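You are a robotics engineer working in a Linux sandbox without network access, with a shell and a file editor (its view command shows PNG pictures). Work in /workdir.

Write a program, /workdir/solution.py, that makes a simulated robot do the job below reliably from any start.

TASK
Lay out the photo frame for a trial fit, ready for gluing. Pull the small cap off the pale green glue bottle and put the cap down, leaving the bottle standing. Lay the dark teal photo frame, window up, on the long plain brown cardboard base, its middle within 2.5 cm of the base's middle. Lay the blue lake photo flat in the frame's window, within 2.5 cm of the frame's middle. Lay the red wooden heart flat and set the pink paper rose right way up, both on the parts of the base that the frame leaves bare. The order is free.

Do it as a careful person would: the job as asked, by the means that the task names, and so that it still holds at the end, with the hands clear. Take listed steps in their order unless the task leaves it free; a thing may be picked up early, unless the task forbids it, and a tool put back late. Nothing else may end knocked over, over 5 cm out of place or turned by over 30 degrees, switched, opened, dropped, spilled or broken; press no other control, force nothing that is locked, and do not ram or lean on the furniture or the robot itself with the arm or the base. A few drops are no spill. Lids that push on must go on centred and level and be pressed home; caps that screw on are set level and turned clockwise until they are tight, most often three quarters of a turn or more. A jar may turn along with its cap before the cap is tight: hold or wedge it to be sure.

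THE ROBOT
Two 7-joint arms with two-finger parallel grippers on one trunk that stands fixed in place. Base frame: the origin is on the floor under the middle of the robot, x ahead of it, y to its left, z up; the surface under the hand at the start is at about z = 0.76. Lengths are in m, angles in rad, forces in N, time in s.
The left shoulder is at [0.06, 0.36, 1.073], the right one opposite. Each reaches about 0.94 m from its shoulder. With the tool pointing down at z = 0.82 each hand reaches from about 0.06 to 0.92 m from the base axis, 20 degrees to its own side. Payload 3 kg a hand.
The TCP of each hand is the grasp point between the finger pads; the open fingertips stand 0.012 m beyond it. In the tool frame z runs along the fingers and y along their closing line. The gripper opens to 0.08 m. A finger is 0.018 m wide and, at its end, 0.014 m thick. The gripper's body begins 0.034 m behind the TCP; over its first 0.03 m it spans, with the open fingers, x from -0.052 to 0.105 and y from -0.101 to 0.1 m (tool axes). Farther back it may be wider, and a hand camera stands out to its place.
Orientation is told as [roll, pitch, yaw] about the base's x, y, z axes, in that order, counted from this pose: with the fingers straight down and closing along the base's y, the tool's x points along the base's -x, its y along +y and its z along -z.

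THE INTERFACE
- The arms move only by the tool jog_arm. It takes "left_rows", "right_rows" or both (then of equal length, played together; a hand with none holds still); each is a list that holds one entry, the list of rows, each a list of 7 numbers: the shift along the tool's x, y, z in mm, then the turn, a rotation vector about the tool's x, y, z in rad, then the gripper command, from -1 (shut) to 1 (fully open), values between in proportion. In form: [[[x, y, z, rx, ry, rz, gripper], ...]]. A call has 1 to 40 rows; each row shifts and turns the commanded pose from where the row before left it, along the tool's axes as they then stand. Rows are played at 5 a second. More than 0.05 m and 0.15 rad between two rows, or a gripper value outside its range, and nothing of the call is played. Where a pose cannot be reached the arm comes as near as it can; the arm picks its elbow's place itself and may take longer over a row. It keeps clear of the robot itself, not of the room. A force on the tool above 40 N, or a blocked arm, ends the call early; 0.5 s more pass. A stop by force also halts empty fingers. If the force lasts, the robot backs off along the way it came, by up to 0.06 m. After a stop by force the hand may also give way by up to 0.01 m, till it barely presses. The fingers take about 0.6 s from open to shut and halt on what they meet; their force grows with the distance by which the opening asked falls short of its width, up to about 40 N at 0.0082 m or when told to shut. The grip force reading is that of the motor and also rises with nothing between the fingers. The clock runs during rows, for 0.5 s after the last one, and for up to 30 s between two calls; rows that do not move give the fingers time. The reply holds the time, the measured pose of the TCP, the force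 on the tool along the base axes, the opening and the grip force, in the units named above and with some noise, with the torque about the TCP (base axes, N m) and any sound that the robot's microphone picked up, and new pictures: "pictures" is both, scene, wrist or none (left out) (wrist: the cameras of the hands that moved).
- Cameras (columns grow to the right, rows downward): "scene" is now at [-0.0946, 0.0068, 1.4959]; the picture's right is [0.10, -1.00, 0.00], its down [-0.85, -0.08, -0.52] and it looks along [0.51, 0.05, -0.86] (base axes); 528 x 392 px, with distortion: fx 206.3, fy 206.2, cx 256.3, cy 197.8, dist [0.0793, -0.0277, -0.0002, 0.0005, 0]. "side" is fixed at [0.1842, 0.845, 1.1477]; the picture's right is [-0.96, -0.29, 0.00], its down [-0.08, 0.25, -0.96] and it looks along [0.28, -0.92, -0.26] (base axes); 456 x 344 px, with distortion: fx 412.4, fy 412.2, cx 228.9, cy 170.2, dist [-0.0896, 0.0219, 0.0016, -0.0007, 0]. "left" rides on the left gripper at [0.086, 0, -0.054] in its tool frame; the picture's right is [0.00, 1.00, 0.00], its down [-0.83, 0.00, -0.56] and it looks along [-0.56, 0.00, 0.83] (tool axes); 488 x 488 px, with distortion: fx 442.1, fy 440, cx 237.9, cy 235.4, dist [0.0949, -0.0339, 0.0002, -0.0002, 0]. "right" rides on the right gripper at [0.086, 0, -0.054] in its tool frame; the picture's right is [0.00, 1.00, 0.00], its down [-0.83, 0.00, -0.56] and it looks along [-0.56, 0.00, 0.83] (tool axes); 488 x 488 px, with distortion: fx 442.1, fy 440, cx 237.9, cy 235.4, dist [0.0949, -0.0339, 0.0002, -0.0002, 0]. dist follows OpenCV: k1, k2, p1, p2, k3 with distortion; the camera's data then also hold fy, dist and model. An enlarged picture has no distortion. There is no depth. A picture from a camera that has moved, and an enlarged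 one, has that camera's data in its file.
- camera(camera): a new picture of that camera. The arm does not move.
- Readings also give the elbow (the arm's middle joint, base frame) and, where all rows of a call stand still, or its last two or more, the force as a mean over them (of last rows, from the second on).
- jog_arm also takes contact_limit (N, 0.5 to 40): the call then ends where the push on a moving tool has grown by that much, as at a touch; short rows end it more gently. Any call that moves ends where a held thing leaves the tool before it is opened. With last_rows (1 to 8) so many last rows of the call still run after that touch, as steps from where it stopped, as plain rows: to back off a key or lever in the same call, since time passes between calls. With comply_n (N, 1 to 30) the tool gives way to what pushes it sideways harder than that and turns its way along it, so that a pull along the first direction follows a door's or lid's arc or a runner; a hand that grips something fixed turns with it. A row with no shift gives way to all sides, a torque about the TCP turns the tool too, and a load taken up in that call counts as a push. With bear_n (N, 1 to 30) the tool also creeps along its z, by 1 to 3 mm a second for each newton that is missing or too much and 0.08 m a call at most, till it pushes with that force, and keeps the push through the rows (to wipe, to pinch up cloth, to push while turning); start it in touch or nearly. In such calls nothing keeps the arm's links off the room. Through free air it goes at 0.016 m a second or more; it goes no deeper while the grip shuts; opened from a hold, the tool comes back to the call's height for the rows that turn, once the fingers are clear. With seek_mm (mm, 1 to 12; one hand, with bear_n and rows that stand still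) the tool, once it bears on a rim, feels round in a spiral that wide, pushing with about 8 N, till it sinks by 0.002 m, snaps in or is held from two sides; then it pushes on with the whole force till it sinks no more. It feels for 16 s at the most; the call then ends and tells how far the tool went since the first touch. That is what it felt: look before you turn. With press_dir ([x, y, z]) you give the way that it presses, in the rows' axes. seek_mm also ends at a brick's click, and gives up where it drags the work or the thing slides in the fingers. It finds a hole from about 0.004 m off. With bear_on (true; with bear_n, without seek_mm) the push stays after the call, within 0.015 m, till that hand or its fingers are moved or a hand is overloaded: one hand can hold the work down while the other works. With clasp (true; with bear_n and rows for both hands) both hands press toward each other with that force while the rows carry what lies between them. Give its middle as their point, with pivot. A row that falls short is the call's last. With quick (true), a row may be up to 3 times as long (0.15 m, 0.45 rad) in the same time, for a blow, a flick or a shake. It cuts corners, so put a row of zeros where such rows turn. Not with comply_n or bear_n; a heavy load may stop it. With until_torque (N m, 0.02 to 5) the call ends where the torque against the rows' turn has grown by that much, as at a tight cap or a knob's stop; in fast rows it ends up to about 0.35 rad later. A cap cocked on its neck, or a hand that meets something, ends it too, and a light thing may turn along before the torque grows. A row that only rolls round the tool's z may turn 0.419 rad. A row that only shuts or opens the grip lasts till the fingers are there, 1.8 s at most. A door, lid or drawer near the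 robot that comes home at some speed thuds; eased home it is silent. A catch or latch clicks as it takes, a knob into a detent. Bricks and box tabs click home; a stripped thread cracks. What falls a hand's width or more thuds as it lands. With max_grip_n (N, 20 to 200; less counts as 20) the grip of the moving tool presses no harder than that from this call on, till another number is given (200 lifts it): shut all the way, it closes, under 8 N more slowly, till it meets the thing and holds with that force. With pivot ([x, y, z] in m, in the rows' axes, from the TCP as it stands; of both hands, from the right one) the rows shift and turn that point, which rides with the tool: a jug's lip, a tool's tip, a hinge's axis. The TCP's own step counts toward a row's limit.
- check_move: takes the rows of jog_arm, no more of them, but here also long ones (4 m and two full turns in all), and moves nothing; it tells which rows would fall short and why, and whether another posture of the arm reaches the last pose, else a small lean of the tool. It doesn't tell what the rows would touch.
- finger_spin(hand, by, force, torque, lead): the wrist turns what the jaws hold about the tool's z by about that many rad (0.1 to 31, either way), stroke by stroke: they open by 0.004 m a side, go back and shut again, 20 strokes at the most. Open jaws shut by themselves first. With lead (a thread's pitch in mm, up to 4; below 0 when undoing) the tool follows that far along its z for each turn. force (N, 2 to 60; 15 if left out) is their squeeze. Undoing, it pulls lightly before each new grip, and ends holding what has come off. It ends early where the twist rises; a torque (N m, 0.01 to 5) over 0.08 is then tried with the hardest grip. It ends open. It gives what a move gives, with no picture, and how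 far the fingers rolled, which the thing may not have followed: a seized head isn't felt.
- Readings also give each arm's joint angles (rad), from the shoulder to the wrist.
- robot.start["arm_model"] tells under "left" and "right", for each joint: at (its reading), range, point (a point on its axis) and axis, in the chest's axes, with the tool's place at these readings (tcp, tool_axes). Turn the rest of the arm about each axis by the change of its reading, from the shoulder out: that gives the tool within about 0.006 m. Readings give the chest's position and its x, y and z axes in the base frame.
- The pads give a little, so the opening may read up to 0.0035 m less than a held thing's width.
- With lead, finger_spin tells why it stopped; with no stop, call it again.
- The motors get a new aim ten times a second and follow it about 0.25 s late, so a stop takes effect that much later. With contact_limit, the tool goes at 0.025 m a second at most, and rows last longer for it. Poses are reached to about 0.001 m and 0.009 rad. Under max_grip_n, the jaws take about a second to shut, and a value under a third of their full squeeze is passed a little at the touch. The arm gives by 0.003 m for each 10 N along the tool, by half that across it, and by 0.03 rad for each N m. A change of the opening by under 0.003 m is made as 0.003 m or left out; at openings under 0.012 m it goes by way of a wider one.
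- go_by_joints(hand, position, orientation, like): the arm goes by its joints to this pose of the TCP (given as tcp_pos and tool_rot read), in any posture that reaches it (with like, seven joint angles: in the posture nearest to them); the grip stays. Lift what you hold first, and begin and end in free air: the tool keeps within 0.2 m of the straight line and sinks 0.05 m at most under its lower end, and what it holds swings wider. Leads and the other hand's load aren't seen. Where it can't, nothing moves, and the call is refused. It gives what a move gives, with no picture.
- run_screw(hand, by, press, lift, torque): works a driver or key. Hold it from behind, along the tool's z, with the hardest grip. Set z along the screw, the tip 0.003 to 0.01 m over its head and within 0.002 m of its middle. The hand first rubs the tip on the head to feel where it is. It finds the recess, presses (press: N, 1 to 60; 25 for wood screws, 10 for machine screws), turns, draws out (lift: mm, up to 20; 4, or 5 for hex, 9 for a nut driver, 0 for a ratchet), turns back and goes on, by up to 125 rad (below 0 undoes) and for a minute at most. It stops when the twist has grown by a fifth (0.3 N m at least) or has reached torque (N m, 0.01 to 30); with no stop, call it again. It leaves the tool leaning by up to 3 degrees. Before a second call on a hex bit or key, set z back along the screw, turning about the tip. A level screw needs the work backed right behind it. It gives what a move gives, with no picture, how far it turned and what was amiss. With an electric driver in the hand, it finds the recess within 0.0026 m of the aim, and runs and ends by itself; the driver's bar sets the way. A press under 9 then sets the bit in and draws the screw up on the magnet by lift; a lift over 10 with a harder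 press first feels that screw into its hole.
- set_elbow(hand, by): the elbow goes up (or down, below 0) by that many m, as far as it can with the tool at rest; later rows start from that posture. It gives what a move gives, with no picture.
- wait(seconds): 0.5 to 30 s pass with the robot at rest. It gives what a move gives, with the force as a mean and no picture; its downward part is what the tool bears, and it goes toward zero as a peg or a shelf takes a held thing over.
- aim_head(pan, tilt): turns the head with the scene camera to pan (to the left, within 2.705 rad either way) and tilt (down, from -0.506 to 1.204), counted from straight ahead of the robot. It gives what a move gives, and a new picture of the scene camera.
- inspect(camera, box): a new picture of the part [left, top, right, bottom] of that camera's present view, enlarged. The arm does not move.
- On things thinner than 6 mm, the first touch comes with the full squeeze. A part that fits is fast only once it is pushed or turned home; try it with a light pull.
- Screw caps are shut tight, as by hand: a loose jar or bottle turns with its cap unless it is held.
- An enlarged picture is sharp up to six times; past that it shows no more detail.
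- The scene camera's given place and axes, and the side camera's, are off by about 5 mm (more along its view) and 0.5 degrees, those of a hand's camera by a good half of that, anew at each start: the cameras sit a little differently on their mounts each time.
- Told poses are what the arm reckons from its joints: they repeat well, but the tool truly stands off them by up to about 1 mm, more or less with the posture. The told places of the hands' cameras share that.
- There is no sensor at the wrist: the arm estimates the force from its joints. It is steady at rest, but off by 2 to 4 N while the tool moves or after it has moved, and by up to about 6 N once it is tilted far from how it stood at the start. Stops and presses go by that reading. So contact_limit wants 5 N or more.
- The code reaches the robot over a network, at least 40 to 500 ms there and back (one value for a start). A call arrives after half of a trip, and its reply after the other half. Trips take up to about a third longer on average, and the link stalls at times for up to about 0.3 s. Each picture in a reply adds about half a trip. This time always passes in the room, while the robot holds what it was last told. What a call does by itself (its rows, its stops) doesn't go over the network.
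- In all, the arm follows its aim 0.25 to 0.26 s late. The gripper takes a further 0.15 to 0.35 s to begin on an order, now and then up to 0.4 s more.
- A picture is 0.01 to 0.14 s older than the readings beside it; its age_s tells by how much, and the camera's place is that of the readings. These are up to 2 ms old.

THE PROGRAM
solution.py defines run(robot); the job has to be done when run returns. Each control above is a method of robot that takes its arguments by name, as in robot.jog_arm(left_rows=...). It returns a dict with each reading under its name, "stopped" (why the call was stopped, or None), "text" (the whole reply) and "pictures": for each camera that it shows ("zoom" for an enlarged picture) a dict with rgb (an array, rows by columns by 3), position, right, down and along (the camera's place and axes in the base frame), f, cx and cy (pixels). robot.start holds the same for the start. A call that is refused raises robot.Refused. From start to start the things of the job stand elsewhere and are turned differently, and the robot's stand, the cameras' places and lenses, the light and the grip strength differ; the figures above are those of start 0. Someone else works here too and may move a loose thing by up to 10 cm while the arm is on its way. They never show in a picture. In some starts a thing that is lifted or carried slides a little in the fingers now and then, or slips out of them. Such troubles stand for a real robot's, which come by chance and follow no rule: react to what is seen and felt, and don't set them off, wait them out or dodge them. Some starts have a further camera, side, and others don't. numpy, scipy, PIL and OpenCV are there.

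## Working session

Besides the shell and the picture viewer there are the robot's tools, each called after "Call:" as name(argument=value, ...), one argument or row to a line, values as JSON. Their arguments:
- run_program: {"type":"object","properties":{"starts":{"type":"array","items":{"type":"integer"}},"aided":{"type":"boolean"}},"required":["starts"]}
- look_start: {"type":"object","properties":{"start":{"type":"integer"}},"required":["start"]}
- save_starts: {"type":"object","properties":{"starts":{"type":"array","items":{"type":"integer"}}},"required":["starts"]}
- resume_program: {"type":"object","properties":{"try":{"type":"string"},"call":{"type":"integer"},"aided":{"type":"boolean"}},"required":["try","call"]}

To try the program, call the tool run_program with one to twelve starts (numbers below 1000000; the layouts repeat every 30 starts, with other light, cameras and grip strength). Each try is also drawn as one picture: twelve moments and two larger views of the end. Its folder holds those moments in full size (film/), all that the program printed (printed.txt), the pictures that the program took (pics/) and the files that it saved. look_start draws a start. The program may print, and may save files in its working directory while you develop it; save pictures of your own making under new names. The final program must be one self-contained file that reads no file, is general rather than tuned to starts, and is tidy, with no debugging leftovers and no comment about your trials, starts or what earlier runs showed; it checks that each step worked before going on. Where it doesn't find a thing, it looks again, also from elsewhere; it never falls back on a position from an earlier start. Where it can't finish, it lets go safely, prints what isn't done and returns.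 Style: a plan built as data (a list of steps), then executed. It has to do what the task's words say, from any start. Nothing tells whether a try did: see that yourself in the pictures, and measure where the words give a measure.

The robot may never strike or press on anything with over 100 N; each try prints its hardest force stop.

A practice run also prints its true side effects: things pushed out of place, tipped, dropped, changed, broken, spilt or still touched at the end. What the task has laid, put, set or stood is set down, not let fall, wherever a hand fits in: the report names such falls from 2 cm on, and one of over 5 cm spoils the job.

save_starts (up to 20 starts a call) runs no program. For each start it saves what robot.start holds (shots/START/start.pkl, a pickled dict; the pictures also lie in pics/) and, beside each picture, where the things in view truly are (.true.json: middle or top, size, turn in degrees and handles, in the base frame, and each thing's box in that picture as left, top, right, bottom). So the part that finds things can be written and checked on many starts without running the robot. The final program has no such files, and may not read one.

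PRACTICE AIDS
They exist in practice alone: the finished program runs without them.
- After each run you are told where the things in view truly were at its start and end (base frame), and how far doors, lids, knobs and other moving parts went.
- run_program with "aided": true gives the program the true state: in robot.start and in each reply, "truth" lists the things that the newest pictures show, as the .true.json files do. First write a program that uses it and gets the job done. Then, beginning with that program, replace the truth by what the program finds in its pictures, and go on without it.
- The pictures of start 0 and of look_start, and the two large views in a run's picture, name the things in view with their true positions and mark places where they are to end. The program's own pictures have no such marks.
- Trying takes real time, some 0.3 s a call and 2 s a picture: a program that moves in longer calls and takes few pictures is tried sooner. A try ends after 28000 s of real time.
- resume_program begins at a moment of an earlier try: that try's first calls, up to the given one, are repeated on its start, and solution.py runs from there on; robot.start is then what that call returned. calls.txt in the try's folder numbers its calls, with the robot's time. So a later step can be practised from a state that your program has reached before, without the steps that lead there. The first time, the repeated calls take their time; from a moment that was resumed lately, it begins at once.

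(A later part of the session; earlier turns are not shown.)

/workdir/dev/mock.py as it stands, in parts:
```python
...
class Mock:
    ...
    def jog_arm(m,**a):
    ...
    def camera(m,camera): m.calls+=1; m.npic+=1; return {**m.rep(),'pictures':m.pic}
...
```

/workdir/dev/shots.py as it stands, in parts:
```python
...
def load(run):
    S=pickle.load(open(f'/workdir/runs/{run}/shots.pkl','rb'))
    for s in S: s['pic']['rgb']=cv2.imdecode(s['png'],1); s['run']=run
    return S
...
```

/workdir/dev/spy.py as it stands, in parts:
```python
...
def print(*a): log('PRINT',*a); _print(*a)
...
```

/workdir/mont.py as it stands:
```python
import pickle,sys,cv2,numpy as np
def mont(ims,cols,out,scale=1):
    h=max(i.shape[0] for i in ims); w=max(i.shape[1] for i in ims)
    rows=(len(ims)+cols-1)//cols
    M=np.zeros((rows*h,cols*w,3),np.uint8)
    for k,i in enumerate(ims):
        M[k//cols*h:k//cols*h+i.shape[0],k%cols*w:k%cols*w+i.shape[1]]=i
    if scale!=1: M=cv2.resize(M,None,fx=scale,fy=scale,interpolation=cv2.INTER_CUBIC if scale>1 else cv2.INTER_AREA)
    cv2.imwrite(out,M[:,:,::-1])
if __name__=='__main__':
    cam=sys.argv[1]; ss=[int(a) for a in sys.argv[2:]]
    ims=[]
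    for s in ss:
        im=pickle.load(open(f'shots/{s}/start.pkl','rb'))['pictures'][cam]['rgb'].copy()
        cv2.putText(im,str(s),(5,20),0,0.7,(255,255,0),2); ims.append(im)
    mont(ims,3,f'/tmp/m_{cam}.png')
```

```bash
cd /workdir; cat dev/spy.py dev/shots.py dev/sub.py dev/mka.sh; ls runs | tail -20; grep -v '^  ' runs/015_start39/log.txt | cut -c1-200
```

```text
# ======== development only: logs calls, pictures and errors against the truth
import pickle, traceback
NAMES={'bottle':'glue bottle','frame':'photo frame','base':'cardboard base','photo':'lake photo','heart':'wooden heart','rose':'rolled paper rose','cap':'glue bottle cap'}
TRUTH={}; SHOTS=[]; LOG=[]
def log(*a): LOG.append(' '.join(map(str,a)))
def note(rep):
    tr=rep.get('truth')
    if tr:
        if isinstance(tr,dict): tr=tr.get('things',tr)
        for t in tr:
            if 'centre' in t: TRUTH[t['name']]=t
    return rep
def true_thing(name):
    t=TRUTH.get(NAMES[name])
    if t is None: return None
    if name=='photo':
        c=np.array(t['own_corners']); return Thing(np.r_[c.mean(0)[:2],c[:,2].min()],bearing(c[2]+c[3]-c[1]-c[0]))
    return Thing(np.r_[t['centre'][:2],t['foot_top_z'][0]],(t['yaw']+90-5*(name=='base'))*DEG)
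class Spy:
    def __init__(s,robot):
        s.r=robot; s.start=note(robot.start); s.Refused=robot.Refused; s.n=0; s.tag='survey'; s.job=None
    def __getattr__(s,k):
        def call(**a):
            s.n+=1
            rep=note(getattr(s.r,k)(**a))
            for c,p in (rep.get('pictures') or {}).items():
                SHOTS.append(dict(call=s.n,tag='survey' if c in('scene','zoom') else s.tag,cam=c,pic={k:v for k,v in p.items() if k!='rgb'},png=cv2.imencode('.png',p['rgb'])[1],truth={n:true_thing(n) and tuple(true_thing(n)) for n in NAMES},
                    known={n:tuple(t) for n,t in s.job.things.items()},edge=s.job.edge,error=getattr(s.job,c).pose.axes@getattr(s.job,c).camera_error if c in('left','right') else s.job.head_error))
            if k in('jog_arm','go_by_joints'):
                h=a.get('hand') or ('left' if 'left_rows' in a else 'right')
                log(f"  {s.n} t={rep['t']} {k[:3]} {h[0]} n={len(a.get(h+'_rows',[[]])[0])} p={rep[h+'_tcp_pos']} F={rep[h+'_contact_force']} op={rep[h+'_opening']} {rep['stopped'] or ''}")
            return rep
        return call
_spot,_spotted,_see,_measure,_edge,_true,_carry_out,_run,_init=spot,Bench.spotted,Bench.see,Bench.measure,Bench.look_at_edge,Bench.true_cameras,carry_out,run,Job.__init__
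def spot(view,name,*a):
    r=_spot(view,name,*a); view.score=r[0]; return r
def miss(name,t):
    T=true_thing(name)
    if not t: return 'NONE'
    return f'{np.round(t.at,4)} {t.yaw/DEG:.1f}'+('' if T is None else f' err {np.round(1000*(t.at-T.at),1)} {wrap(t.yaw-T.yaw,2*np.pi if name=="heart" else np.pi)/DEG*(name not in("rose","bottle")):.1f}')
def spotted(self,view,name,allowed):
    t=_spotted(self,view,name,allowed)
    if view.eye[2]>1.4: log(' survey',name,f'{view.score:.2f}',miss(name,t))
    return t
def see(self,view,name):
    r=_see(self,view,name); log(' see',self.robot.n,name,f'{view.score:.2f}',miss(name,r and self.things[name])); return r
def measure(self,hand,name):
    self.robot.tag=name; r=_measure(self,hand,name)
    if name in('frame','photo') and self.window: log(' window',np.round(1000*self.window.thing.at[:2],1),np.round(self.window.sides,1),round(self.window.scale,3),'seated',self.photo_seated)
    return r
def look_at_edge(self):
    self.robot.tag='edge'; e=self.edge; _edge(self); log(' edge',round(e,4),'->',round(self.edge,4))
def true_cameras(self):
    _true(self); log(' trued',np.round(1000*self.right.camera_error,1),np.round(1000*self.head_error,1))
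def init(self,robot): _init(self,robot); robot.job=self
Bench.spotted,Bench.see,Bench.measure,Bench.look_at_edge,Job.__init__=spotted,see,measure,look_at_edge,init
PLAN=[s._replace(action=true_cameras) if s.action is _true else s for s in PLAN]
def carry_out(job,step):
    if not step.is_done(job): log('STEP',step.goal,job.robot.n)
    _carry_out(job,step)
_print=print
def print(*a): log('PRINT',*a); _print(*a)
def run(robot):
    try: _run(Spy(robot))
    except Exception: print(traceback.format_exc())
    finally:
        open('log.txt','w').write('\n'.join(LOG)+'\n'); pickle.dump(SHOTS,open('shots.pkl','wb'))
import sys,pickle,cv2,numpy as np
sys.path.insert(0,'/workdir')
from mont import mont
def load(run):
    S=pickle.load(open(f'/workdir/runs/{run}/shots.pkl','rb'))
    for s in S: s['pic']['rgb']=cv2.imdecode(s['png'],1); s['run']=run
    return S
def lab(s):
    im=s['pic']['rgb'].copy(); cv2.putText(im,f"{s['run'][:3]}/{s['run'][9:]} {s['call']} {s['tag']}",(5,24),0,0.8,(255,255,0),2); return im
if __name__=='__main__':
    ims=[]
    for a in sys.argv[3:]:
        run,*sel=a.split(':'); 
        for s in load(run):
            if not sel or s['tag'] in sel or str(s['call']) in sel or s['cam'] in sel: ims.append(lab(s))
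    mont(ims,int(sys.argv[1]),'/tmp/m.png',float(sys.argv[2]))
def sub(p,*pairs):
    s=open(p).read()
    for a,b in pairs:
        assert s.count(a)==1,(a,s.count(a)); s=s.replace(a,b)
    open(p,'w').write(s)
def between(p,a,b,new):
    s=open(p).read(); i=s.index(a); j=s.index(b,i) if b else len(s); open(p,'w').write(s[:i]+new+s[j:])
cd /workdir; cat src/[a-g]_*.py > final.py; cat final.py dev/spy.py "$@" > solution.py; python3 -c "import solution"
012_start4
013_start1
014_start12
014_start2
014_start3
014_start5
014_start6
014_start8
015_start37
015_start39
015_start40
015_start41
015_start43
015_start44
015_start45
015_start46
015_start48
015_start50
015_start51
015_start54
STEP look over the table 0
 survey frame 0.89 [ 0.6027 -0.001   0.76  ] 0.0 err [-5.3  4.   0. ] 0.0
 survey base 0.91 [ 0.631 -0.209  0.76 ] 84.4 err [2. 3. 0.] -0.6
 survey photo 0.67 [ 0.7528 -0.0591  0.76  ] 0.0 err [2.8 1.2 0. ] -6.8
 survey heart 0.93 [ 0.7738 -0.2543  0.76  ] 0.0 err [-1.2 -3.3  0. ] 137.0
 survey rose 0.72 [ 0.5161 -0.3809  0.76  ] 0.0 err [0.1 1.1 0. ] -0.0
 survey bottle 0.90 [0.7985 0.103  0.76  ] 0.0 err [-2.5  1.   0. ] 0.0
STEP true the cameras 7
 see 10 frame 0.85 [ 0.6065 -0.004   0.76  ] 0.3 err [-1.5  1.   0. ] 0.3
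 window [-0.7 -1. ] [1. 1. 1. 1.] 0.977 seated False
 see 14 frame 0.87 [ 0.6081 -0.0063  0.76  ] 0.3 err [ 0.1 -1.3  0. ] 0.3
 window [-0.9 -1. ] [1. 1. 1. 1.] 0.98 seated False
 trued [ 2.   0.8 -4.7] [ 4.6 -4.2  0. ]
STEP hold the bottle 14
 see 16 bottle 0.79 [0.8016 0.103  0.76  ] 0.0 err [0.6 1.  0. ] 0.0
 see 18 bottle 0.64 [0.8024 0.1011 0.76  ] 0.0 err [ 1.4 -0.9  0. ] 0.0
 see 20 bottle 0.75 [0.8019 0.1013 0.76  ] 0.0 err [ 0.9 -0.7  0. ] 0.0
STEP pull the cap off and put it down 25
 see 29 bottle 0.76 [0.505 0.298 0.76 ] 0.0 err [ 1. -2.  0.] -0.0
STEP lay the frame on the base 39
 see 41 base 0.91 [ 0.631  -0.2098  0.76  ] 85.2 err [2.  2.2 0. ] 0.2
 see 43 frame 0.88 [ 0.6072 -0.0049  0.76  ] 0.3 err [-0.8  0.1  0. ] 0.3
 window [-0.6 -1. ] [1.  1.  1.  0.9] 1.005 seated False
 see 53 frame 0.94 [ 0.6302 -0.2097  0.77  ] -4.9 err [-0.8  0.3  0. ] 0.1
 see 53 base 0.71 [ 0.6305 -0.2103  0.76  ] 85.3 err [1.5 1.7 0. ] 0.3
STEP lay the photo in the window 53
 edge 0.3746 -> 0.3725
 see 58 photo 0.78 [ 0.7494 -0.0602  0.76  ] 7.0 err [-0.6  0.   0. ] 0.2
 window [-0.6 -1. ] [1.  1.  1.  0.9] 1.005 seated False
 see 68 frame 0.91 [ 0.631  -0.2099  0.77  ] -4.8 err [0.  0.1 0. ] 0.2
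 window [-1.1 -0.3] [0.9 0.9 1.  1. ] 1.005 seated False
 see 70 photo 0.70 [0.3881 0.0186 0.76  ] -0.0 err [-0.4 -0.4  1. ] -0.0
 window [-1.1 -0.3] [0.9 0.9 1.  1. ] 1.005 seated False
 see 84 frame 0.61 [ 0.6309 -0.2097  0.77  ] -5.0 err [-0.1  0.3  0. ] 0.0
 see 84 photo 0.68 [ 0.6337 -0.209   0.774 ] -4.6 err [-0.3  0.8  0. ] 0.4
 window [-1.1 -0.3] [0.9 0.9 1.  1. ] 1.005 seated False
 see 86 frame 0.61 [ 0.6307 -0.2096  0.77  ] -5.0 err [-0.3  0.4  0. ] 0.0
 see 86 photo 0.69 [ 0.6334 -0.2092  0.774 ] -4.7 err [-0.6  0.5  0. ] 0.3
 window [-1.1 -0.3] [0.9 0.9 1.  1. ] 1.005 seated False
 see 94 frame 0.65 [ 0.6299 -0.2128  0.77  ] -3.5 err [0.9 0.2 0. ] 0.5
 see 94 photo 0.57 [ 0.6996 -0.2427  0.76  ] 4.7 err [-14.2  -2.   -3. ] 0.6
 window [-1.4 -0.6] [0.5 0.9 1.  0.8] 1.009 seated False
 edge 0.3725 -> 0.372
 see 98 frame 0.44 NONE
 see 98 photo 0.59 NONE
 window [-1.4 -0.6] [0.5 0.9 1.  0.8] 1.009 seated False
 see 102 frame 0.72 [ 0.6304 -0.2128  0.77  ] -3.2 err [1.4 0.2 0. ] 0.8
 see 102 photo 0.46 NONE
 window [-1.4 -0.6] [0.5 0.9 1.  0.8] 1.009 seated False
 survey photo 0.47 [ 0.7336 -0.2503  0.76  ] 16.9 err [20.1 -9.6 -3. ] 12.9
 see 110 photo 0.48 NONE
 window [-1.4 -0.6] [0.5 0.9 1.  0.8] 1.009 seated False
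 see 114 photo 0.51 [ 0.7063 -0.2432  0.76  ] 6.2 err [-7.2 -2.4 -3. ] 2.2
 window [-1.4 -0.6] [0.5 0.9 1.  0.8] 1.009 seated False
 see 124 frame 0.93 [ 0.599  -0.2035  0.77  ] 17.0 err [1.  0.5 0. ] -0.0
 window [-1.1 -0.9] [0.9 0.9 1.  1. ] 1.001 seated False
 see 126 photo 0.78 [0.3926 0.1615 0.76  ] -0.4 err [-1.1  1.5  0. ] -0.4
 window [-1.1 -0.9] [0.9 0.9 1.  1. ] 1.001 seated False
 see 137 frame 0.58 [ 0.5988 -0.204   0.77  ] 17.3 err [0.8 0.  0. ] 0.3
 see 137 photo 0.60 [ 0.5903 -0.2091  0.774 ] -161.8 err [-1.4 -0.1  0. ] 0.8
 window [-1.1 -0.9] [0.9 0.9 1.  1. ] 1.001 seated False
STEP lay the heart on the base 137
 see 139 frame 0.55 [ 0.5993 -0.2038  0.77  ] 17.2 err [1.3 0.2 0. ] 0.2
 see 139 base 0.74 [ 0.594  -0.2089  0.76  ] 101.1 err [-1.   1.1  0. ] 0.1
 see 141 frame 0.56 [ 0.5989 -0.2041  0.77  ] 17.2 err [ 0.9 -0.1  0. ] 0.2
 see 141 base 0.73 [ 0.5942 -0.2089  0.76  ] 101.1 err [-0.8  1.1  0. ] 0.1
 see 143 heart 0.90 [ 0.7755 -0.2504  0.76  ] 225.0 err [ 0.5 -0.4  0. ] 3.0
 see 154 frame 0.60 [ 0.5987 -0.2039  0.77  ] 16.9 err [0.7 0.1 0. ] -0.1
 see 154 base 0.65 [ 0.5967 -0.2077  0.76  ] 101.2 err [1.7 2.3 0. ] 0.2
 see 154 heart 0.90 [ 0.579  -0.1242  0.77  ] 282.0 err [ 2.  -1.2  0. ] 0.0
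STEP set the rose on the base 154
 see 156 rose 0.80 [ 0.5174 -0.3817  0.76  ] 0.0 err [1.4 0.3 0. ] -0.0
 see 167 frame 0.61 [ 0.5986 -0.2037  0.77  ] 16.9 err [0.6 0.3 0. ] -0.1
 see 167 base 0.62 [ 0.5967 -0.2075  0.76  ] 101.2 err [1.7 2.5 0. ] 0.2
 see 167 heart 0.88 [ 0.579  -0.1238  0.77  ] 279.0 err [ 2.  -0.8  0. ] -3.0
 see 167 rose 0.76 [ 0.6149 -0.2892  0.77  ] 0.0 err [ 1.9 -0.2  0. ] -0.0
STEP take the right hand clear 167
STEP stand the bottle back in its place 168
 see 174 bottle 0.55 [0.8052 0.0997 0.76  ] 0.0 err [ 3.2 -3.3  0. ] 0.0
STEP take the left hand clear 174
STEP look over the finished work 175
 see 177 frame 0.58 [ 0.5986 -0.2043  0.77  ] 17.2 err [ 0.6 -0.3  0. ] 0.2
 see 177 base 0.64 [ 0.5983 -0.2083  0.76  ] 101.3 err [3.3 1.7 0. ] 0.3
 see 177 heart 0.92 [ 0.5796 -0.1243  0.77  ] 279.0 err [ 2.6 -1.3  0. ] -3.0
 see 177 rose 0.87 [ 0.6144 -0.2894  0.77  ] 0.0 err [ 1.4 -0.4  0. ] -0.0
 see 179 frame 0.60 [ 0.5988 -0.2037  0.77  ] 17.3 err [0.8 0.3 0. ] 0.3
 see 179 photo 0.79 [ 0.5955 -0.2076  0.774 ] -162.8 err [3.7 1.4 0. ] -0.2
 window [-1.1 -0.9] [0.9 0.9 1.  1. ] 1.001 seated False
STEP lay the photo in the window 179
 see 181 frame 0.59 [ 0.5988 -0.2038  0.77  ] 17.3 err [0.8 0.2 0. ] 0.3
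 see 181 photo 0.74 [ 0.5959 -0.2081  0.774 ] -162.8 err [4.1 0.9 0. ] -0.2
 window [-1.1 -0.9] [0.9 0.9 1.  1. ] 1.001 seated False
 see 189 frame 0.60 [ 0.5988 -0.2038  0.77  ] 17.3 err [0.8 0.2 0. ] 0.3
 see 189 photo 0.76 [ 0.5969 -0.2056  0.774 ] 18.2 err [3.4 0.7 0. ] -0.1
 window [-1.1 -0.9] [0.9 0.9 1.  1. ] 1.001 seated True
STEP take the right hand clear 189
PRINT All done.
```

```bash
cd /workdir; sed -n '/see 84 frame/,/see 98 frame/p' runs/015_start39/log.txt | cut -c1-220; cd dev; python3 shots.py 4 0.9 015_start39:84:86:92:94; sed -n 249,263p ../src/d_vision.py
```

```text
 see 84 frame 0.61 [ 0.6309 -0.2097  0.77  ] -5.0 err [-0.1  0.3  0. ] 0.0
 see 84 photo 0.68 [ 0.6337 -0.209   0.774 ] -4.6 err [-0.3  0.8  0. ] 0.4
 window [-1.1 -0.3] [0.9 0.9 1.  1. ] 1.005 seated False
  85 t=186.9 jog r n=2 p=[0.6713, -0.2118, 0.9021] F=[0.8, -1.5, -1.4] op=0.08 
 see 86 frame 0.61 [ 0.6307 -0.2096  0.77  ] -5.0 err [-0.3  0.4  0. ] 0.0
 see 86 photo 0.69 [ 0.6334 -0.2092  0.774 ] -4.7 err [-0.6  0.5  0. ] 0.3
 window [-1.1 -0.3] [0.9 0.9 1.  1. ] 1.005 seated False
  87 t=189.7 jog r n=7 p=[0.6395, -0.2095, 0.7992] F=[0.1, 0.0, 1.3] op=0.0246 
  88 t=193.0 jog r n=17 p=[0.6399, -0.2091, 0.7882] F=[0.4, -1.0, 1.7] op=0.0239 stopped in row 13 (right hand): the force on the tool changed by as much as was asked; the commanded pose now lies on the row's line, as fa
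  89 t=194.1 jog r n=2 p=[0.6394, -0.2089, 0.7904] F=[1.3, -1.2, 0.3] op=0.0244 
  90 t=196.0 jog r n=10 p=[0.6401, -0.2094, 0.788] F=[1.0, -0.9, 1.4] op=0.0241 stopped in row 6 (right hand): the force on the tool changed by as much as was asked; the commanded pose now lies on the row's line, as far 
  91 t=196.9 jog r n=1 p=[0.636, -0.2101, 0.7876] F=[1.4, -0.5, 2.9] op=0.0239 
  92 t=198.4 jog r n=4 p=[0.6345, -0.2101, 0.8165] F=[0.3, -0.8, -0.7] op=0.0241 
  93 t=200.0 jog r n=4 p=[0.6912, -0.2153, 0.9356] F=[1.2, -0.6, -1.0] op=0.0798 
 see 94 frame 0.65 [ 0.6299 -0.2128  0.77  ] -3.5 err [0.9 0.2 0. ] 0.5
 see 94 photo 0.57 [ 0.6996 -0.2427  0.76  ] 4.7 err [-14.2  -2.   -3. ] 0.6
 window [-1.4 -0.6] [0.5 0.9 1.  0.8] 1.009 seated False
  95 t=203.3 jog r n=9 p=[0.433, 0.0201, 0.9282] F=[1.8, 0.1, -0.1] op=0.0798 
 edge 0.3725 -> 0.372
  97 t=207.5 jog r n=11 p=[0.7379, -0.2378, 0.8884] F=[0.2, -0.8, -1.4] op=0.0798 
 see 98 frame 0.44 NONE
            found.append((score, thing))
    return max(found, key=lambda item: item[0])


def spot(view, name, allowed, z, cover=()):
    """Where a thing that lies at about a height is best seen among the allowed cells: a score, and the thing."""
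    if name in PATCH:
        return spot_patch(view, name, allowed, z)
    known = view.seen
    for box in cover:
        known = known & ~view.covered(box, 0.002)
    size = PHOTO_PRINT if name == 'photo' else SIZE[name][:2]
    rate, fineness = (margined, 38) if name == 'photo' and view.step < 0.0015 else (filled, 18)
    layers = [view.like(name) * known, known, view.logs[..., 0]]
    score, middle, yaw = view.best_rectangle(layers, allowed, size, z + SIZE[name][2], rate, fineness)
```

View /tmp/m.png

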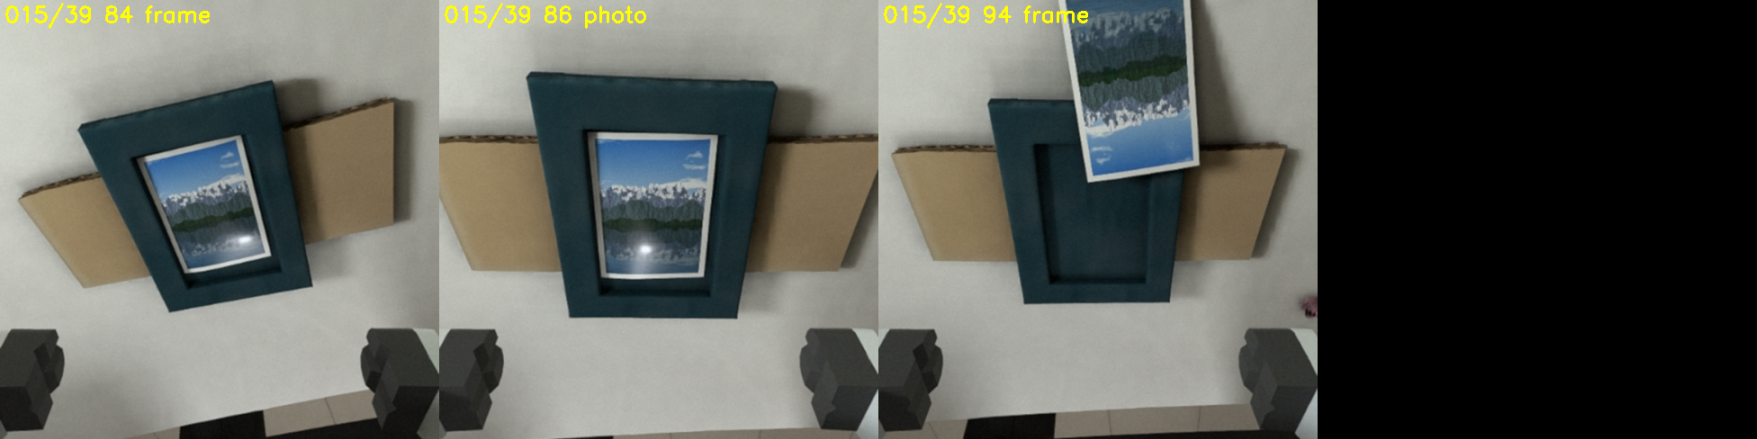

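```bash
cd /workdir; ls runs/015_start39 runs/015_start39/film; cat runs/015_start39/printed.txt; sed -n 84,96p runs/015_start39/calls.txt | cut -c1-400; cat runs/015_start39/*.txt | grep -i -E 'fell|fall|moved|someone' | head
```

```text
runs/015_start39:
calls.txt
film
film.png
log.txt
pics
printed.txt
shots.pkl
solution.py

runs/015_start39/film:
00_0s.png
01_21s.png
02_56s.png
03_74s.png
04_99s.png
05_123s.png
06_158s.png
07_187s.png
08_222s.png
09_270s.png
10_341s.png
11_400s.png
All done.
84 185.1 s camera
85 186.9 s jog_arm
86 187.1 s camera
87 189.7 s jog_arm
88 193.0 s jog_arm
89 194.1 s jog_arm
90 196.0 s jog_arm
91 196.9 s jog_arm
92 198.4 s jog_arm
93 200.0 s jog_arm
94 200.1 s camera
95 203.3 s jog_arm
96 203.5 s camera
```

```bash
cd /workdir; cat > solution.py <<'E'
import numpy as np
def show(tag, rep):
    tr = rep.get('truth')
    if isinstance(tr, dict): tr = tr.get('things', tr)
    for t in tr or []:
        if t['name'] == 'lake photo': print(tag, rep['t'], rep['right_tcp_pos'], rep['right_contact_force'], np.round(t['own_corners'], 4).tolist())
def run(robot):
    show('start', robot.camera(camera='right'))
    for k in range(4):
        show(k, robot.jog_arm(right_rows=[[[0, 0, -7.5, 0, 0, 0, -0.4]]], pictures='wrist'))
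    for k in range(3):
        show(k, robot.jog_arm(right_rows=[[[14, 0, -30, 0, 0, 0, 1]]], pictures='wrist'))
E
```

```text
(no output)
```

Call:
resume_program(
  try="015_start39",
  call=91,
  aided=true,
)

```text
start 39: the program crashed; ended at 198 s after 1 calls; force stops 0; side effects: glue bottle was pushed out of place; glue bottle is still touched; photo lake is still touched; picture: runs/016_start39/film.png
truly, at the start (base frame, m): glue bottle middle [0.801, 0.102, 0.824], turned 27.0 degrees; photo frame middle [0.608, -0.005, 0.765], turned -90.0 degrees; cardboard base top [0.63, -0.21, 0.77], turned -4.0 degrees; lake photo middle [0.75, -0.06, 0.761], its own corners [[0.698, -0.034, 0.76], [0.706, -0.098, 0.76], [0.802, -0.086, 0.76], [0.794, -0.023, 0.76]], 100% lying open; wooden heart middle [0.775, -0.251, 0.762], turned 133.0 degrees; cardboard base middle [0.629, -0.212, 0.765], turned 0.0 degrees; rolled paper rose middle [0.516, -0.382, 0.766], turned -10.0 degrees; glue bottle cap middle [0.801, 0.102, 0.88], turned 27.0 degrees; cardboard dress cut-out middle [0.805, 0.235, 0.762], turned -85.0 degrees; poppies photo middle [0.725, 0.46, 0.762], its own corners [[0.682, 0.499, 0.76], [0.672, 0.436, 0.76], [0.768, 0.421, 0.76], [0.778, 0.484, 0.76]], 100% lying open; cardboard strut middle [0.85, 0.31, 0.762], turned -102.0 degrees; marked backing board middle [0.86, 0.435, 0.762], turned -4.0 degrees
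truly, at the end (base frame, m): glue bottle middle [0.505, 0.3, 0.825], turned -13.0 degrees; photo frame middle [0.631, -0.209, 0.775], turned -95.0 degrees; cardboard base top [0.63, -0.21, 0.77], turned -4.0 degrees; lake photo middle [0.63, -0.211, 0.774], its own corners [[0.585, -0.174, 0.774], [0.579, -0.238, 0.774], [0.676, -0.247, 0.774], [0.682, -0.184, 0.774]], 100% lying open; wooden heart middle [0.775, -0.251, 0.762], turned 133.0 degrees; cardboard base middle [0.629, -0.212, 0.765], turned 0.0 degrees; rolled paper rose middle [0.516, -0.382, 0.766], turned -10.0 degrees; glue bottle cap middle [0.453, 0.269, 0.771], turned -16.0 degrees; poppies photo middle [0.725, 0.46, 0.762], its own corners [[0.682, 0.499, 0.76], [0.672, 0.436, 0.76], [0.768, 0.421, 0.76], [0.778, 0.484, 0.76]], 100% lying open; masking tape roll middle [0.93, -0.25, 0.769], turned -90.0 degrees; cardboard dress cut-out middle [0.805, 0.235, 0.762], turned -85.0 degrees; cardboard strut middle [0.85, 0.31, 0.762], turned -102.0 degrees; marked backing board middle [0.86, 0.435, 0.762], turned -4.0 degrees; green paper sheet middle [0.8, -0.568, 0.762], its own corners [[0.691, -0.423, 0.761], [0.699, -0.718, 0.77], [0.909, -0.712, 0.774], [0.901, -0.417, 0.761]], 100% lying open; teal cover paper middle [0.79, 0.59, 0.76], its own corners [[0.666, 0.651, 0.762], [0.66, 0.542, 0.762], [0.914, 0.528, 0.762], [0.92, 0.638, 0.762]], 100% lying open
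truly, parts that move: printer print key slides from 0 (shut) to 2 (open) mm: -0 at the start, -0 to -0 on the way, -0 at the end; printer power key slides from 0 (shut) to 2 (open) mm: -0 at the start, -0 to -0 on the way, -0 at the end
Traceback (most recent call last):
  File "solution.py", line 8, in run
    show('start', robot.camera(camera='right'))
    ~~~~^^^^^^^^^^^^^^^^^^^^^^^^^^^^^^^^^^^^^^^
  File "solution.py", line 6, in show
    if t['name'] == 'lake photo': print(tag, rep['t'], rep['right_tcp_pos'], rep['right_contact_force'], np.round(t['own_corners'], 4).tolist())
                                             ~~~^^^^^
KeyError: 't'
```

```bash
cd /workdir; sed -i "s/rep\['t'\], rep\['right_tcp_pos'\], rep\['right_contact_force'\]/rep.get('t'), rep.get('right_tcp_pos'), rep.get('right_contact_force')/" solution.py
```

```text
(no output)
```

Call:
resume_program(
  try="015_start39",
  call=91,
  aided=true,
)

```text
start 39: the program ran to its end; ended at 205 s after 8 calls; force stops 0; side effects: glue bottle was pushed out of place; glue bottle is still touched; picture: runs/017_start39/film.png
truly, at the start (base frame, m): glue bottle middle [0.801, 0.102, 0.824], turned 27.0 degrees; photo frame middle [0.608, -0.005, 0.765], turned -90.0 degrees; cardboard base top [0.63, -0.21, 0.77], turned -4.0 degrees; lake photo middle [0.75, -0.06, 0.761], its own corners [[0.698, -0.034, 0.76], [0.706, -0.098, 0.76], [0.802, -0.086, 0.76], [0.794, -0.023, 0.76]], 100% lying open; wooden heart middle [0.775, -0.251, 0.762], turned 133.0 degrees; cardboard base middle [0.629, -0.212, 0.765], turned 0.0 degrees; rolled paper rose middle [0.516, -0.382, 0.766], turned -10.0 degrees; glue bottle cap middle [0.801, 0.102, 0.88], turned 27.0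 degrees; cardboard dress cut-out middle [0.805, 0.235, 0.762], turned -85.0 degrees; poppies photo middle [0.725, 0.46, 0.762], its own corners [[0.682, 0.499, 0.76], [0.672, 0.436, 0.76], [0.768, 0.421, 0.76], [0.778, 0.484, 0.76]], 100% lying open; cardboard strut middle [0.85, 0.31, 0.762], turned -102.0 degrees; marked backing board middle [0.86, 0.435, 0.762], turned -4.0 degrees
truly, at the end (base frame, m): glue bottle middle [0.505, 0.3, 0.825], turned -13.0 degrees; photo frame middle [0.631, -0.209, 0.775], turned -95.0 degrees; cardboard base top [0.63, -0.21, 0.77], turned -4.0 degrees; lake photo middle [0.63, -0.211, 0.776], its own corners [[0.585, -0.175, 0.774], [0.579, -0.238, 0.774], [0.675, -0.247, 0.774], [0.681, -0.184, 0.774]], 100% lying open; wooden heart middle [0.775, -0.251, 0.762], turned 133.0 degrees; cardboard base middle [0.629, -0.212, 0.765], turned 0.0 degrees; rolled paper rose middle [0.516, -0.382, 0.766], turned -10.0 degrees; glue bottle cap middle [0.453, 0.269, 0.771], turned -16.0 degrees; poppies photo middle [0.725, 0.46, 0.762], its own corners [[0.682, 0.499, 0.76], [0.672, 0.436, 0.76], [0.768, 0.421, 0.76], [0.778, 0.484, 0.76]], 100% lying open; masking tape roll middle [0.93, -0.25, 0.769], turned -90.0 degrees; cardboard dress cut-out middle [0.805, 0.235, 0.762], turned -85.0 degrees; cardboard strut middle [0.85, 0.31, 0.762], turned -102.0 degrees; marked backing board middle [0.86, 0.435, 0.762], turned -4.0 degrees; green paper sheet middle [0.8, -0.568, 0.762], its own corners [[0.691, -0.423, 0.761], [0.699, -0.718, 0.77], [0.909, -0.712, 0.774], [0.901, -0.417, 0.761]], 100% lying open; teal cover paper middle [0.79, 0.59, 0.76], its own corners [[0.666, 0.651, 0.762], [0.66, 0.542, 0.762], [0.914, 0.528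, 0.762], [0.92, 0.638, 0.762]], 100% lying open
start None None None [[0.585, -0.174, 0.774], [0.579, -0.238, 0.774], [0.676, -0.247, 0.774], [0.682, -0.184, 0.774]]
0 198.8 [0.6341, -0.2101, 0.7935] [0.5, -0.5, 0.5] [[0.585, -0.175, 0.774], [0.579, -0.238, 0.774], [0.675, -0.247, 0.774], [0.681, -0.184, 0.774]]
1 199.8 [0.6354, -0.2103, 0.8016] [-0.2, -1.7, 0.2] [[0.585, -0.175, 0.774], [0.579, -0.238, 0.774], [0.675, -0.247, 0.774], [0.681, -0.184, 0.774]]
2 200.7 [0.635, -0.2105, 0.8087] [0.3, -1.9, -0.3] [[0.585, -0.175, 0.774], [0.579, -0.238, 0.774], [0.675, -0.247, 0.774], [0.681, -0.184, 0.774]]
3 201.7 [0.6349, -0.2103, 0.8157] [0.3, -1.3, -0.2] [[0.585, -0.175, 0.774], [0.579, -0.238, 0.774], [0.675, -0.247, 0.774], [0.681, -0.184, 0.774]]
0 203.3 [0.6489, -0.2114, 0.8459] [0.1, -0.9, 0.2] [[0.585, -0.175, 0.774], [0.579, -0.238, 0.774], [0.675, -0.247, 0.774], [0.681, -0.184, 0.774]]
1 204.2 [0.6628, -0.2129, 0.8757] [0.7, -1.5, -0.8] [[0.585, -0.175, 0.774], [0.579, -0.238, 0.774], [0.675, -0.247, 0.774], [0.681, -0.184, 0.774]]
2 205.2 [0.6767, -0.2133, 0.9059] [0.1, -1.7, -0.1] [[0.585, -0.175, 0.774], [0.579, -0.238, 0.774], [0.675, -0.247, 0.774], [0.681, -0.184, 0.774]]
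```

```bash
cd /workdir; cat > solution.py <<'E'
import numpy as np
def show(tag, rep):
    tr = rep.get('truth')
    if isinstance(tr, dict): tr = tr.get('things', tr)
    for t in tr or []:
        if t['name'] == 'lake photo': print(tag, rep.get('t'), rep.get('right_tcp_pos'), np.round(t['own_corners'], 4).tolist(), t['centre'])
def run(robot):
    show('start', robot.camera(camera='right'))
    for k in range(4):
        show(k, robot.jog_arm(right_rows=[[[14, 0, -30, 0, 0, 0, 1]]], pictures='wrist'))
E
```

```text
(no output)
```

Call:
resume_program(
  try="015_start39",
  call=92,
  aided=true,
)

```text
start 39: the program ran to its end; ended at 204 s after 5 calls; force stops 0; side effects: glue bottle was pushed out of place; glue bottle is still touched; picture: runs/018_start39/film.png
truly, at the start (base frame, m): glue bottle middle [0.801, 0.102, 0.824], turned 27.0 degrees; photo frame middle [0.608, -0.005, 0.765], turned -90.0 degrees; cardboard base top [0.63, -0.21, 0.77], turned -4.0 degrees; lake photo middle [0.75, -0.06, 0.761], its own corners [[0.698, -0.034, 0.76], [0.706, -0.098, 0.76], [0.802, -0.086, 0.76], [0.794, -0.023, 0.76]], 100% lying open; wooden heart middle [0.775, -0.251, 0.762], turned 133.0 degrees; cardboard base middle [0.629, -0.212, 0.765], turned 0.0 degrees; rolled paper rose middle [0.516, -0.382, 0.766], turned -10.0 degrees; glue bottle cap middle [0.801, 0.102, 0.88], turned 27.0 degrees; cardboard dress cut-out middle [0.805, 0.235, 0.762], turned -85.0 degrees; poppies photo middle [0.725, 0.46, 0.762], its own corners [[0.682, 0.499, 0.76], [0.672, 0.436, 0.76], [0.768, 0.421, 0.76], [0.778, 0.484, 0.76]], 100% lying open; cardboard strut middle [0.85, 0.31, 0.762], turned -102.0 degrees; marked backing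 board middle [0.86, 0.435, 0.762], turned -4.0 degrees
truly, at the end (base frame, m): glue bottle middle [0.505, 0.3, 0.825], turned -13.0 degrees; photo frame middle [0.631, -0.209, 0.775], turned -95.0 degrees; cardboard base top [0.63, -0.21, 0.77], turned -4.0 degrees; lake photo middle [0.63, -0.211, 0.776], its own corners [[0.585, -0.175, 0.774], [0.579, -0.238, 0.774], [0.675, -0.247, 0.774], [0.682, -0.184, 0.774]], 100% lying open; wooden heart middle [0.775, -0.251, 0.762], turned 133.0 degrees; cardboard base middle [0.629, -0.212, 0.765], turned 0.0 degrees; rolled paper rose middle [0.516, -0.382, 0.766], turned -10.0 degrees; glue bottle cap middle [0.453, 0.269, 0.771], turned -16.0 degrees; poppies photo middle [0.725, 0.46, 0.762], its own corners [[0.682, 0.499, 0.76], [0.672, 0.436, 0.76], [0.768, 0.421, 0.76], [0.778, 0.484, 0.76]], 100% lying open; masking tape roll middle [0.93, -0.25, 0.769], turned -90.0 degrees; cardboard dress cut-out middle [0.805, 0.235, 0.762], turned -85.0 degrees; cardboard strut middle [0.85, 0.31, 0.762], turned -102.0 degrees; marked backing board middle [0.86, 0.435, 0.762], turned -4.0 degrees; green paper sheet middle [0.8, -0.568, 0.762], its own corners [[0.691, -0.423, 0.761], [0.699, -0.718, 0.77], [0.909, -0.712, 0.774], [0.901, -0.417, 0.761]], 100% lying open; teal cover paper middle [0.79, 0.59, 0.76], its own corners [[0.666, 0.651, 0.762], [0.66, 0.542, 0.762], [0.914, 0.528, 0.762], [0.92, 0.638, 0.762]], 100% lying open
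start None None [[0.585, -0.175, 0.774], [0.579, -0.238, 0.774], [0.675, -0.247, 0.774], [0.682, -0.184, 0.774]] [0.63, -0.211, 0.776]
0 200.9 [0.6484, -0.2117, 0.8468] [[0.585, -0.175, 0.774], [0.579, -0.238, 0.774], [0.675, -0.247, 0.774], [0.682, -0.184, 0.774]] [0.63, -0.211, 0.776]
1 201.9 [0.6625, -0.2126, 0.8757] [[0.585, -0.175, 0.774], [0.579, -0.238, 0.774], [0.675, -0.247, 0.774], [0.682, -0.184, 0.774]] [0.63, -0.211, 0.776]
2 202.8 [0.677, -0.2137, 0.9057] [[0.585, -0.175, 0.774], [0.579, -0.238, 0.774], [0.675, -0.247, 0.774], [0.682, -0.184, 0.774]] [0.63, -0.211, 0.776]
3 203.7 [0.6913, -0.215, 0.9365] [[0.585, -0.175, 0.774], [0.579, -0.238, 0.774], [0.675, -0.247, 0.774], [0.682, -0.184, 0.774]] [0.63, -0.211, 0.776]
```

Call:
resume_program(
  try="015_start39",
  call=93,
  aided=true,
)

```text
start 39: the program ran to its end; ended at 205 s after 5 calls; force stops 0; side effects: glue bottle was pushed out of place; glue bottle is still touched; picture: runs/019_start39/film.png
truly, at the start (base frame, m): glue bottle middle [0.801, 0.102, 0.824], turned 27.0 degrees; photo frame middle [0.608, -0.005, 0.765], turned -90.0 degrees; cardboard base top [0.63, -0.21, 0.77], turned -4.0 degrees; lake photo middle [0.75, -0.06, 0.761], its own corners [[0.698, -0.034, 0.76], [0.706, -0.098, 0.76], [0.802, -0.086, 0.76], [0.794, -0.023, 0.76]], 100% lying open; wooden heart middle [0.775, -0.251, 0.762], turned 133.0 degrees; cardboard base middle [0.629, -0.212, 0.765], turned 0.0 degrees; rolled paper rose middle [0.516, -0.382, 0.766], turned -10.0 degrees; glue bottle cap middle [0.801, 0.102, 0.88], turned 27.0 degrees; cardboard dress cut-out middle [0.805, 0.235, 0.762], turned -85.0 degrees; poppies photo middle [0.725, 0.46,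 0.762], its own corners [[0.682, 0.499, 0.76], [0.672, 0.436, 0.76], [0.768, 0.421, 0.76], [0.778, 0.484, 0.76]], 100% lying open; cardboard strut middle [0.85, 0.31, 0.762], turned -102.0 degrees; marked backing board middle [0.86, 0.435, 0.762], turned -4.0 degrees
truly, at the end (base frame, m): glue bottle middle [0.505, 0.3, 0.825], turned -13.0 degrees; photo frame middle [0.631, -0.209, 0.775], turned -95.0 degrees; cardboard base top [0.63, -0.21, 0.77], turned -4.0 degrees; lake photo middle [0.63, -0.211, 0.776], its own corners [[0.585, -0.175, 0.774], [0.579, -0.238, 0.774], [0.675, -0.247, 0.774], [0.682, -0.184, 0.774]], 100% lying open; wooden heart middle [0.775, -0.251, 0.762], turned 133.0 degrees; cardboard base middle [0.629, -0.212, 0.765], turned 0.0 degrees; rolled paper rose middle [0.516, -0.382, 0.766], turned -10.0 degrees; glue bottle cap middle [0.453, 0.269, 0.771], turned -16.0 degrees; poppies photo middle [0.725, 0.46, 0.762], its own corners [[0.682, 0.499, 0.76], [0.672, 0.436, 0.76], [0.768, 0.421, 0.76], [0.778, 0.484, 0.76]], 100% lying open; cardboard dress cut-out middle [0.805, 0.235, 0.762], turned -85.0 degrees; masking tape roll middle [0.93, -0.25, 0.769], turned -90.0 degrees; cardboard strut middle [0.85, 0.31, 0.762], turned -102.0 degrees; marked backing board middle [0.86, 0.435, 0.762], turned -4.0 degrees; teal cover paper middle [0.79, 0.59, 0.76], its own corners [[0.666, 0.651, 0.762], [0.66, 0.542, 0.762], [0.914, 0.528, 0.762], [0.92, 0.638, 0.762]], 100% lying open
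start None None [[0.585, -0.175, 0.774], [0.579, -0.238, 0.774], [0.675, -0.247, 0.774], [0.682, -0.184, 0.774]] [0.63, -0.211, 0.776]
0 202.3 [0.7052, -0.2159, 0.9659] [[0.585, -0.175, 0.774], [0.579, -0.238, 0.774], [0.675, -0.247, 0.774], [0.682, -0.184, 0.774]] [0.63, -0.211, 0.776]
1 203.3 [0.7193, -0.2174, 0.9954] [[0.585, -0.175, 0.774], [0.579, -0.238, 0.774], [0.675, -0.247, 0.774], [0.682, -0.184, 0.774]] [0.63, -0.211, 0.776]
2 204.2 [0.7328, -0.2179, 1.026] [[0.585, -0.175, 0.774], [0.579, -0.238, 0.774], [0.675, -0.247, 0.774], [0.682, -0.184, 0.774]] [0.63, -0.211, 0.776]
3 205.2 [0.7469, -0.2192, 1.0554] [[0.585, -0.175, 0.774], [0.579, -0.238, 0.774], [0.675, -0.247, 0.774], [0.682, -0.184, 0.774]] [0.63, -0.211, 0.776]
```

```bash
cd /workdir; ls runs/015_start37/pics | tail -5; ls runs/015_start37/film; python3 - <<'E'
import json,glob
f=sorted(glob.glob('/workdir/runs/015_start37/pics/*.json'))[-1]; print(f); print(open(f).read()[:1500])
f=sorted(glob.glob('/workdir/shots/0/pics/*true.json') or glob.glob('/workdir/shots/0/*true.json'))[-1]; d=json.load(open(f)); 
d=d.get('things',d) if isinstance(d,dict) else d
for t in d:
    if 'lake' in t['name']: print(t)
E
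```

```text
149_left.png
152_right.json
152_right.png
155_right.json
155_right.png
00_0s.png
01_20s.png
02_41s.png
03_52s.png
04_70s.png
05_90s.png
06_110s.png
07_137s.png
08_164s.png
09_184s.png
10_219s.png
11_248s.png
/workdir/runs/015_start37/pics/155_right.json
{"position": [0.6296, -0.0688, 0.9893], "right": [0.9072, 0.4208, 0.0042], "down": [0.3455, -0.7505, 0.5633], "along": [0.2402, -0.5096, -0.8262], "f": 442.1, "cx": 237.9, "cy": 235.4, "fy": 440.0, "dist": [0.0949, -0.0339, 0.0002, -0.0002, 0], "model": "radial", "age_s": 0.088}
{'name': 'lake photo', 'centre': [0.6, -0.06, 0.761], 'corners': [[0.652, -0.086, 0.76], [0.644, -0.023, 0.76], [0.548, -0.034, 0.76], [0.556, -0.098, 0.76]], 'top_z': 0.762, 'own_corners': [[0.548, -0.034, 0.76], [0.556, -0.098, 0.76], [0.652, -0.086, 0.76], [0.644, -0.023, 0.76]], 'lies_open': 1.0, 'box': [152, 209, 196, 221]}
```

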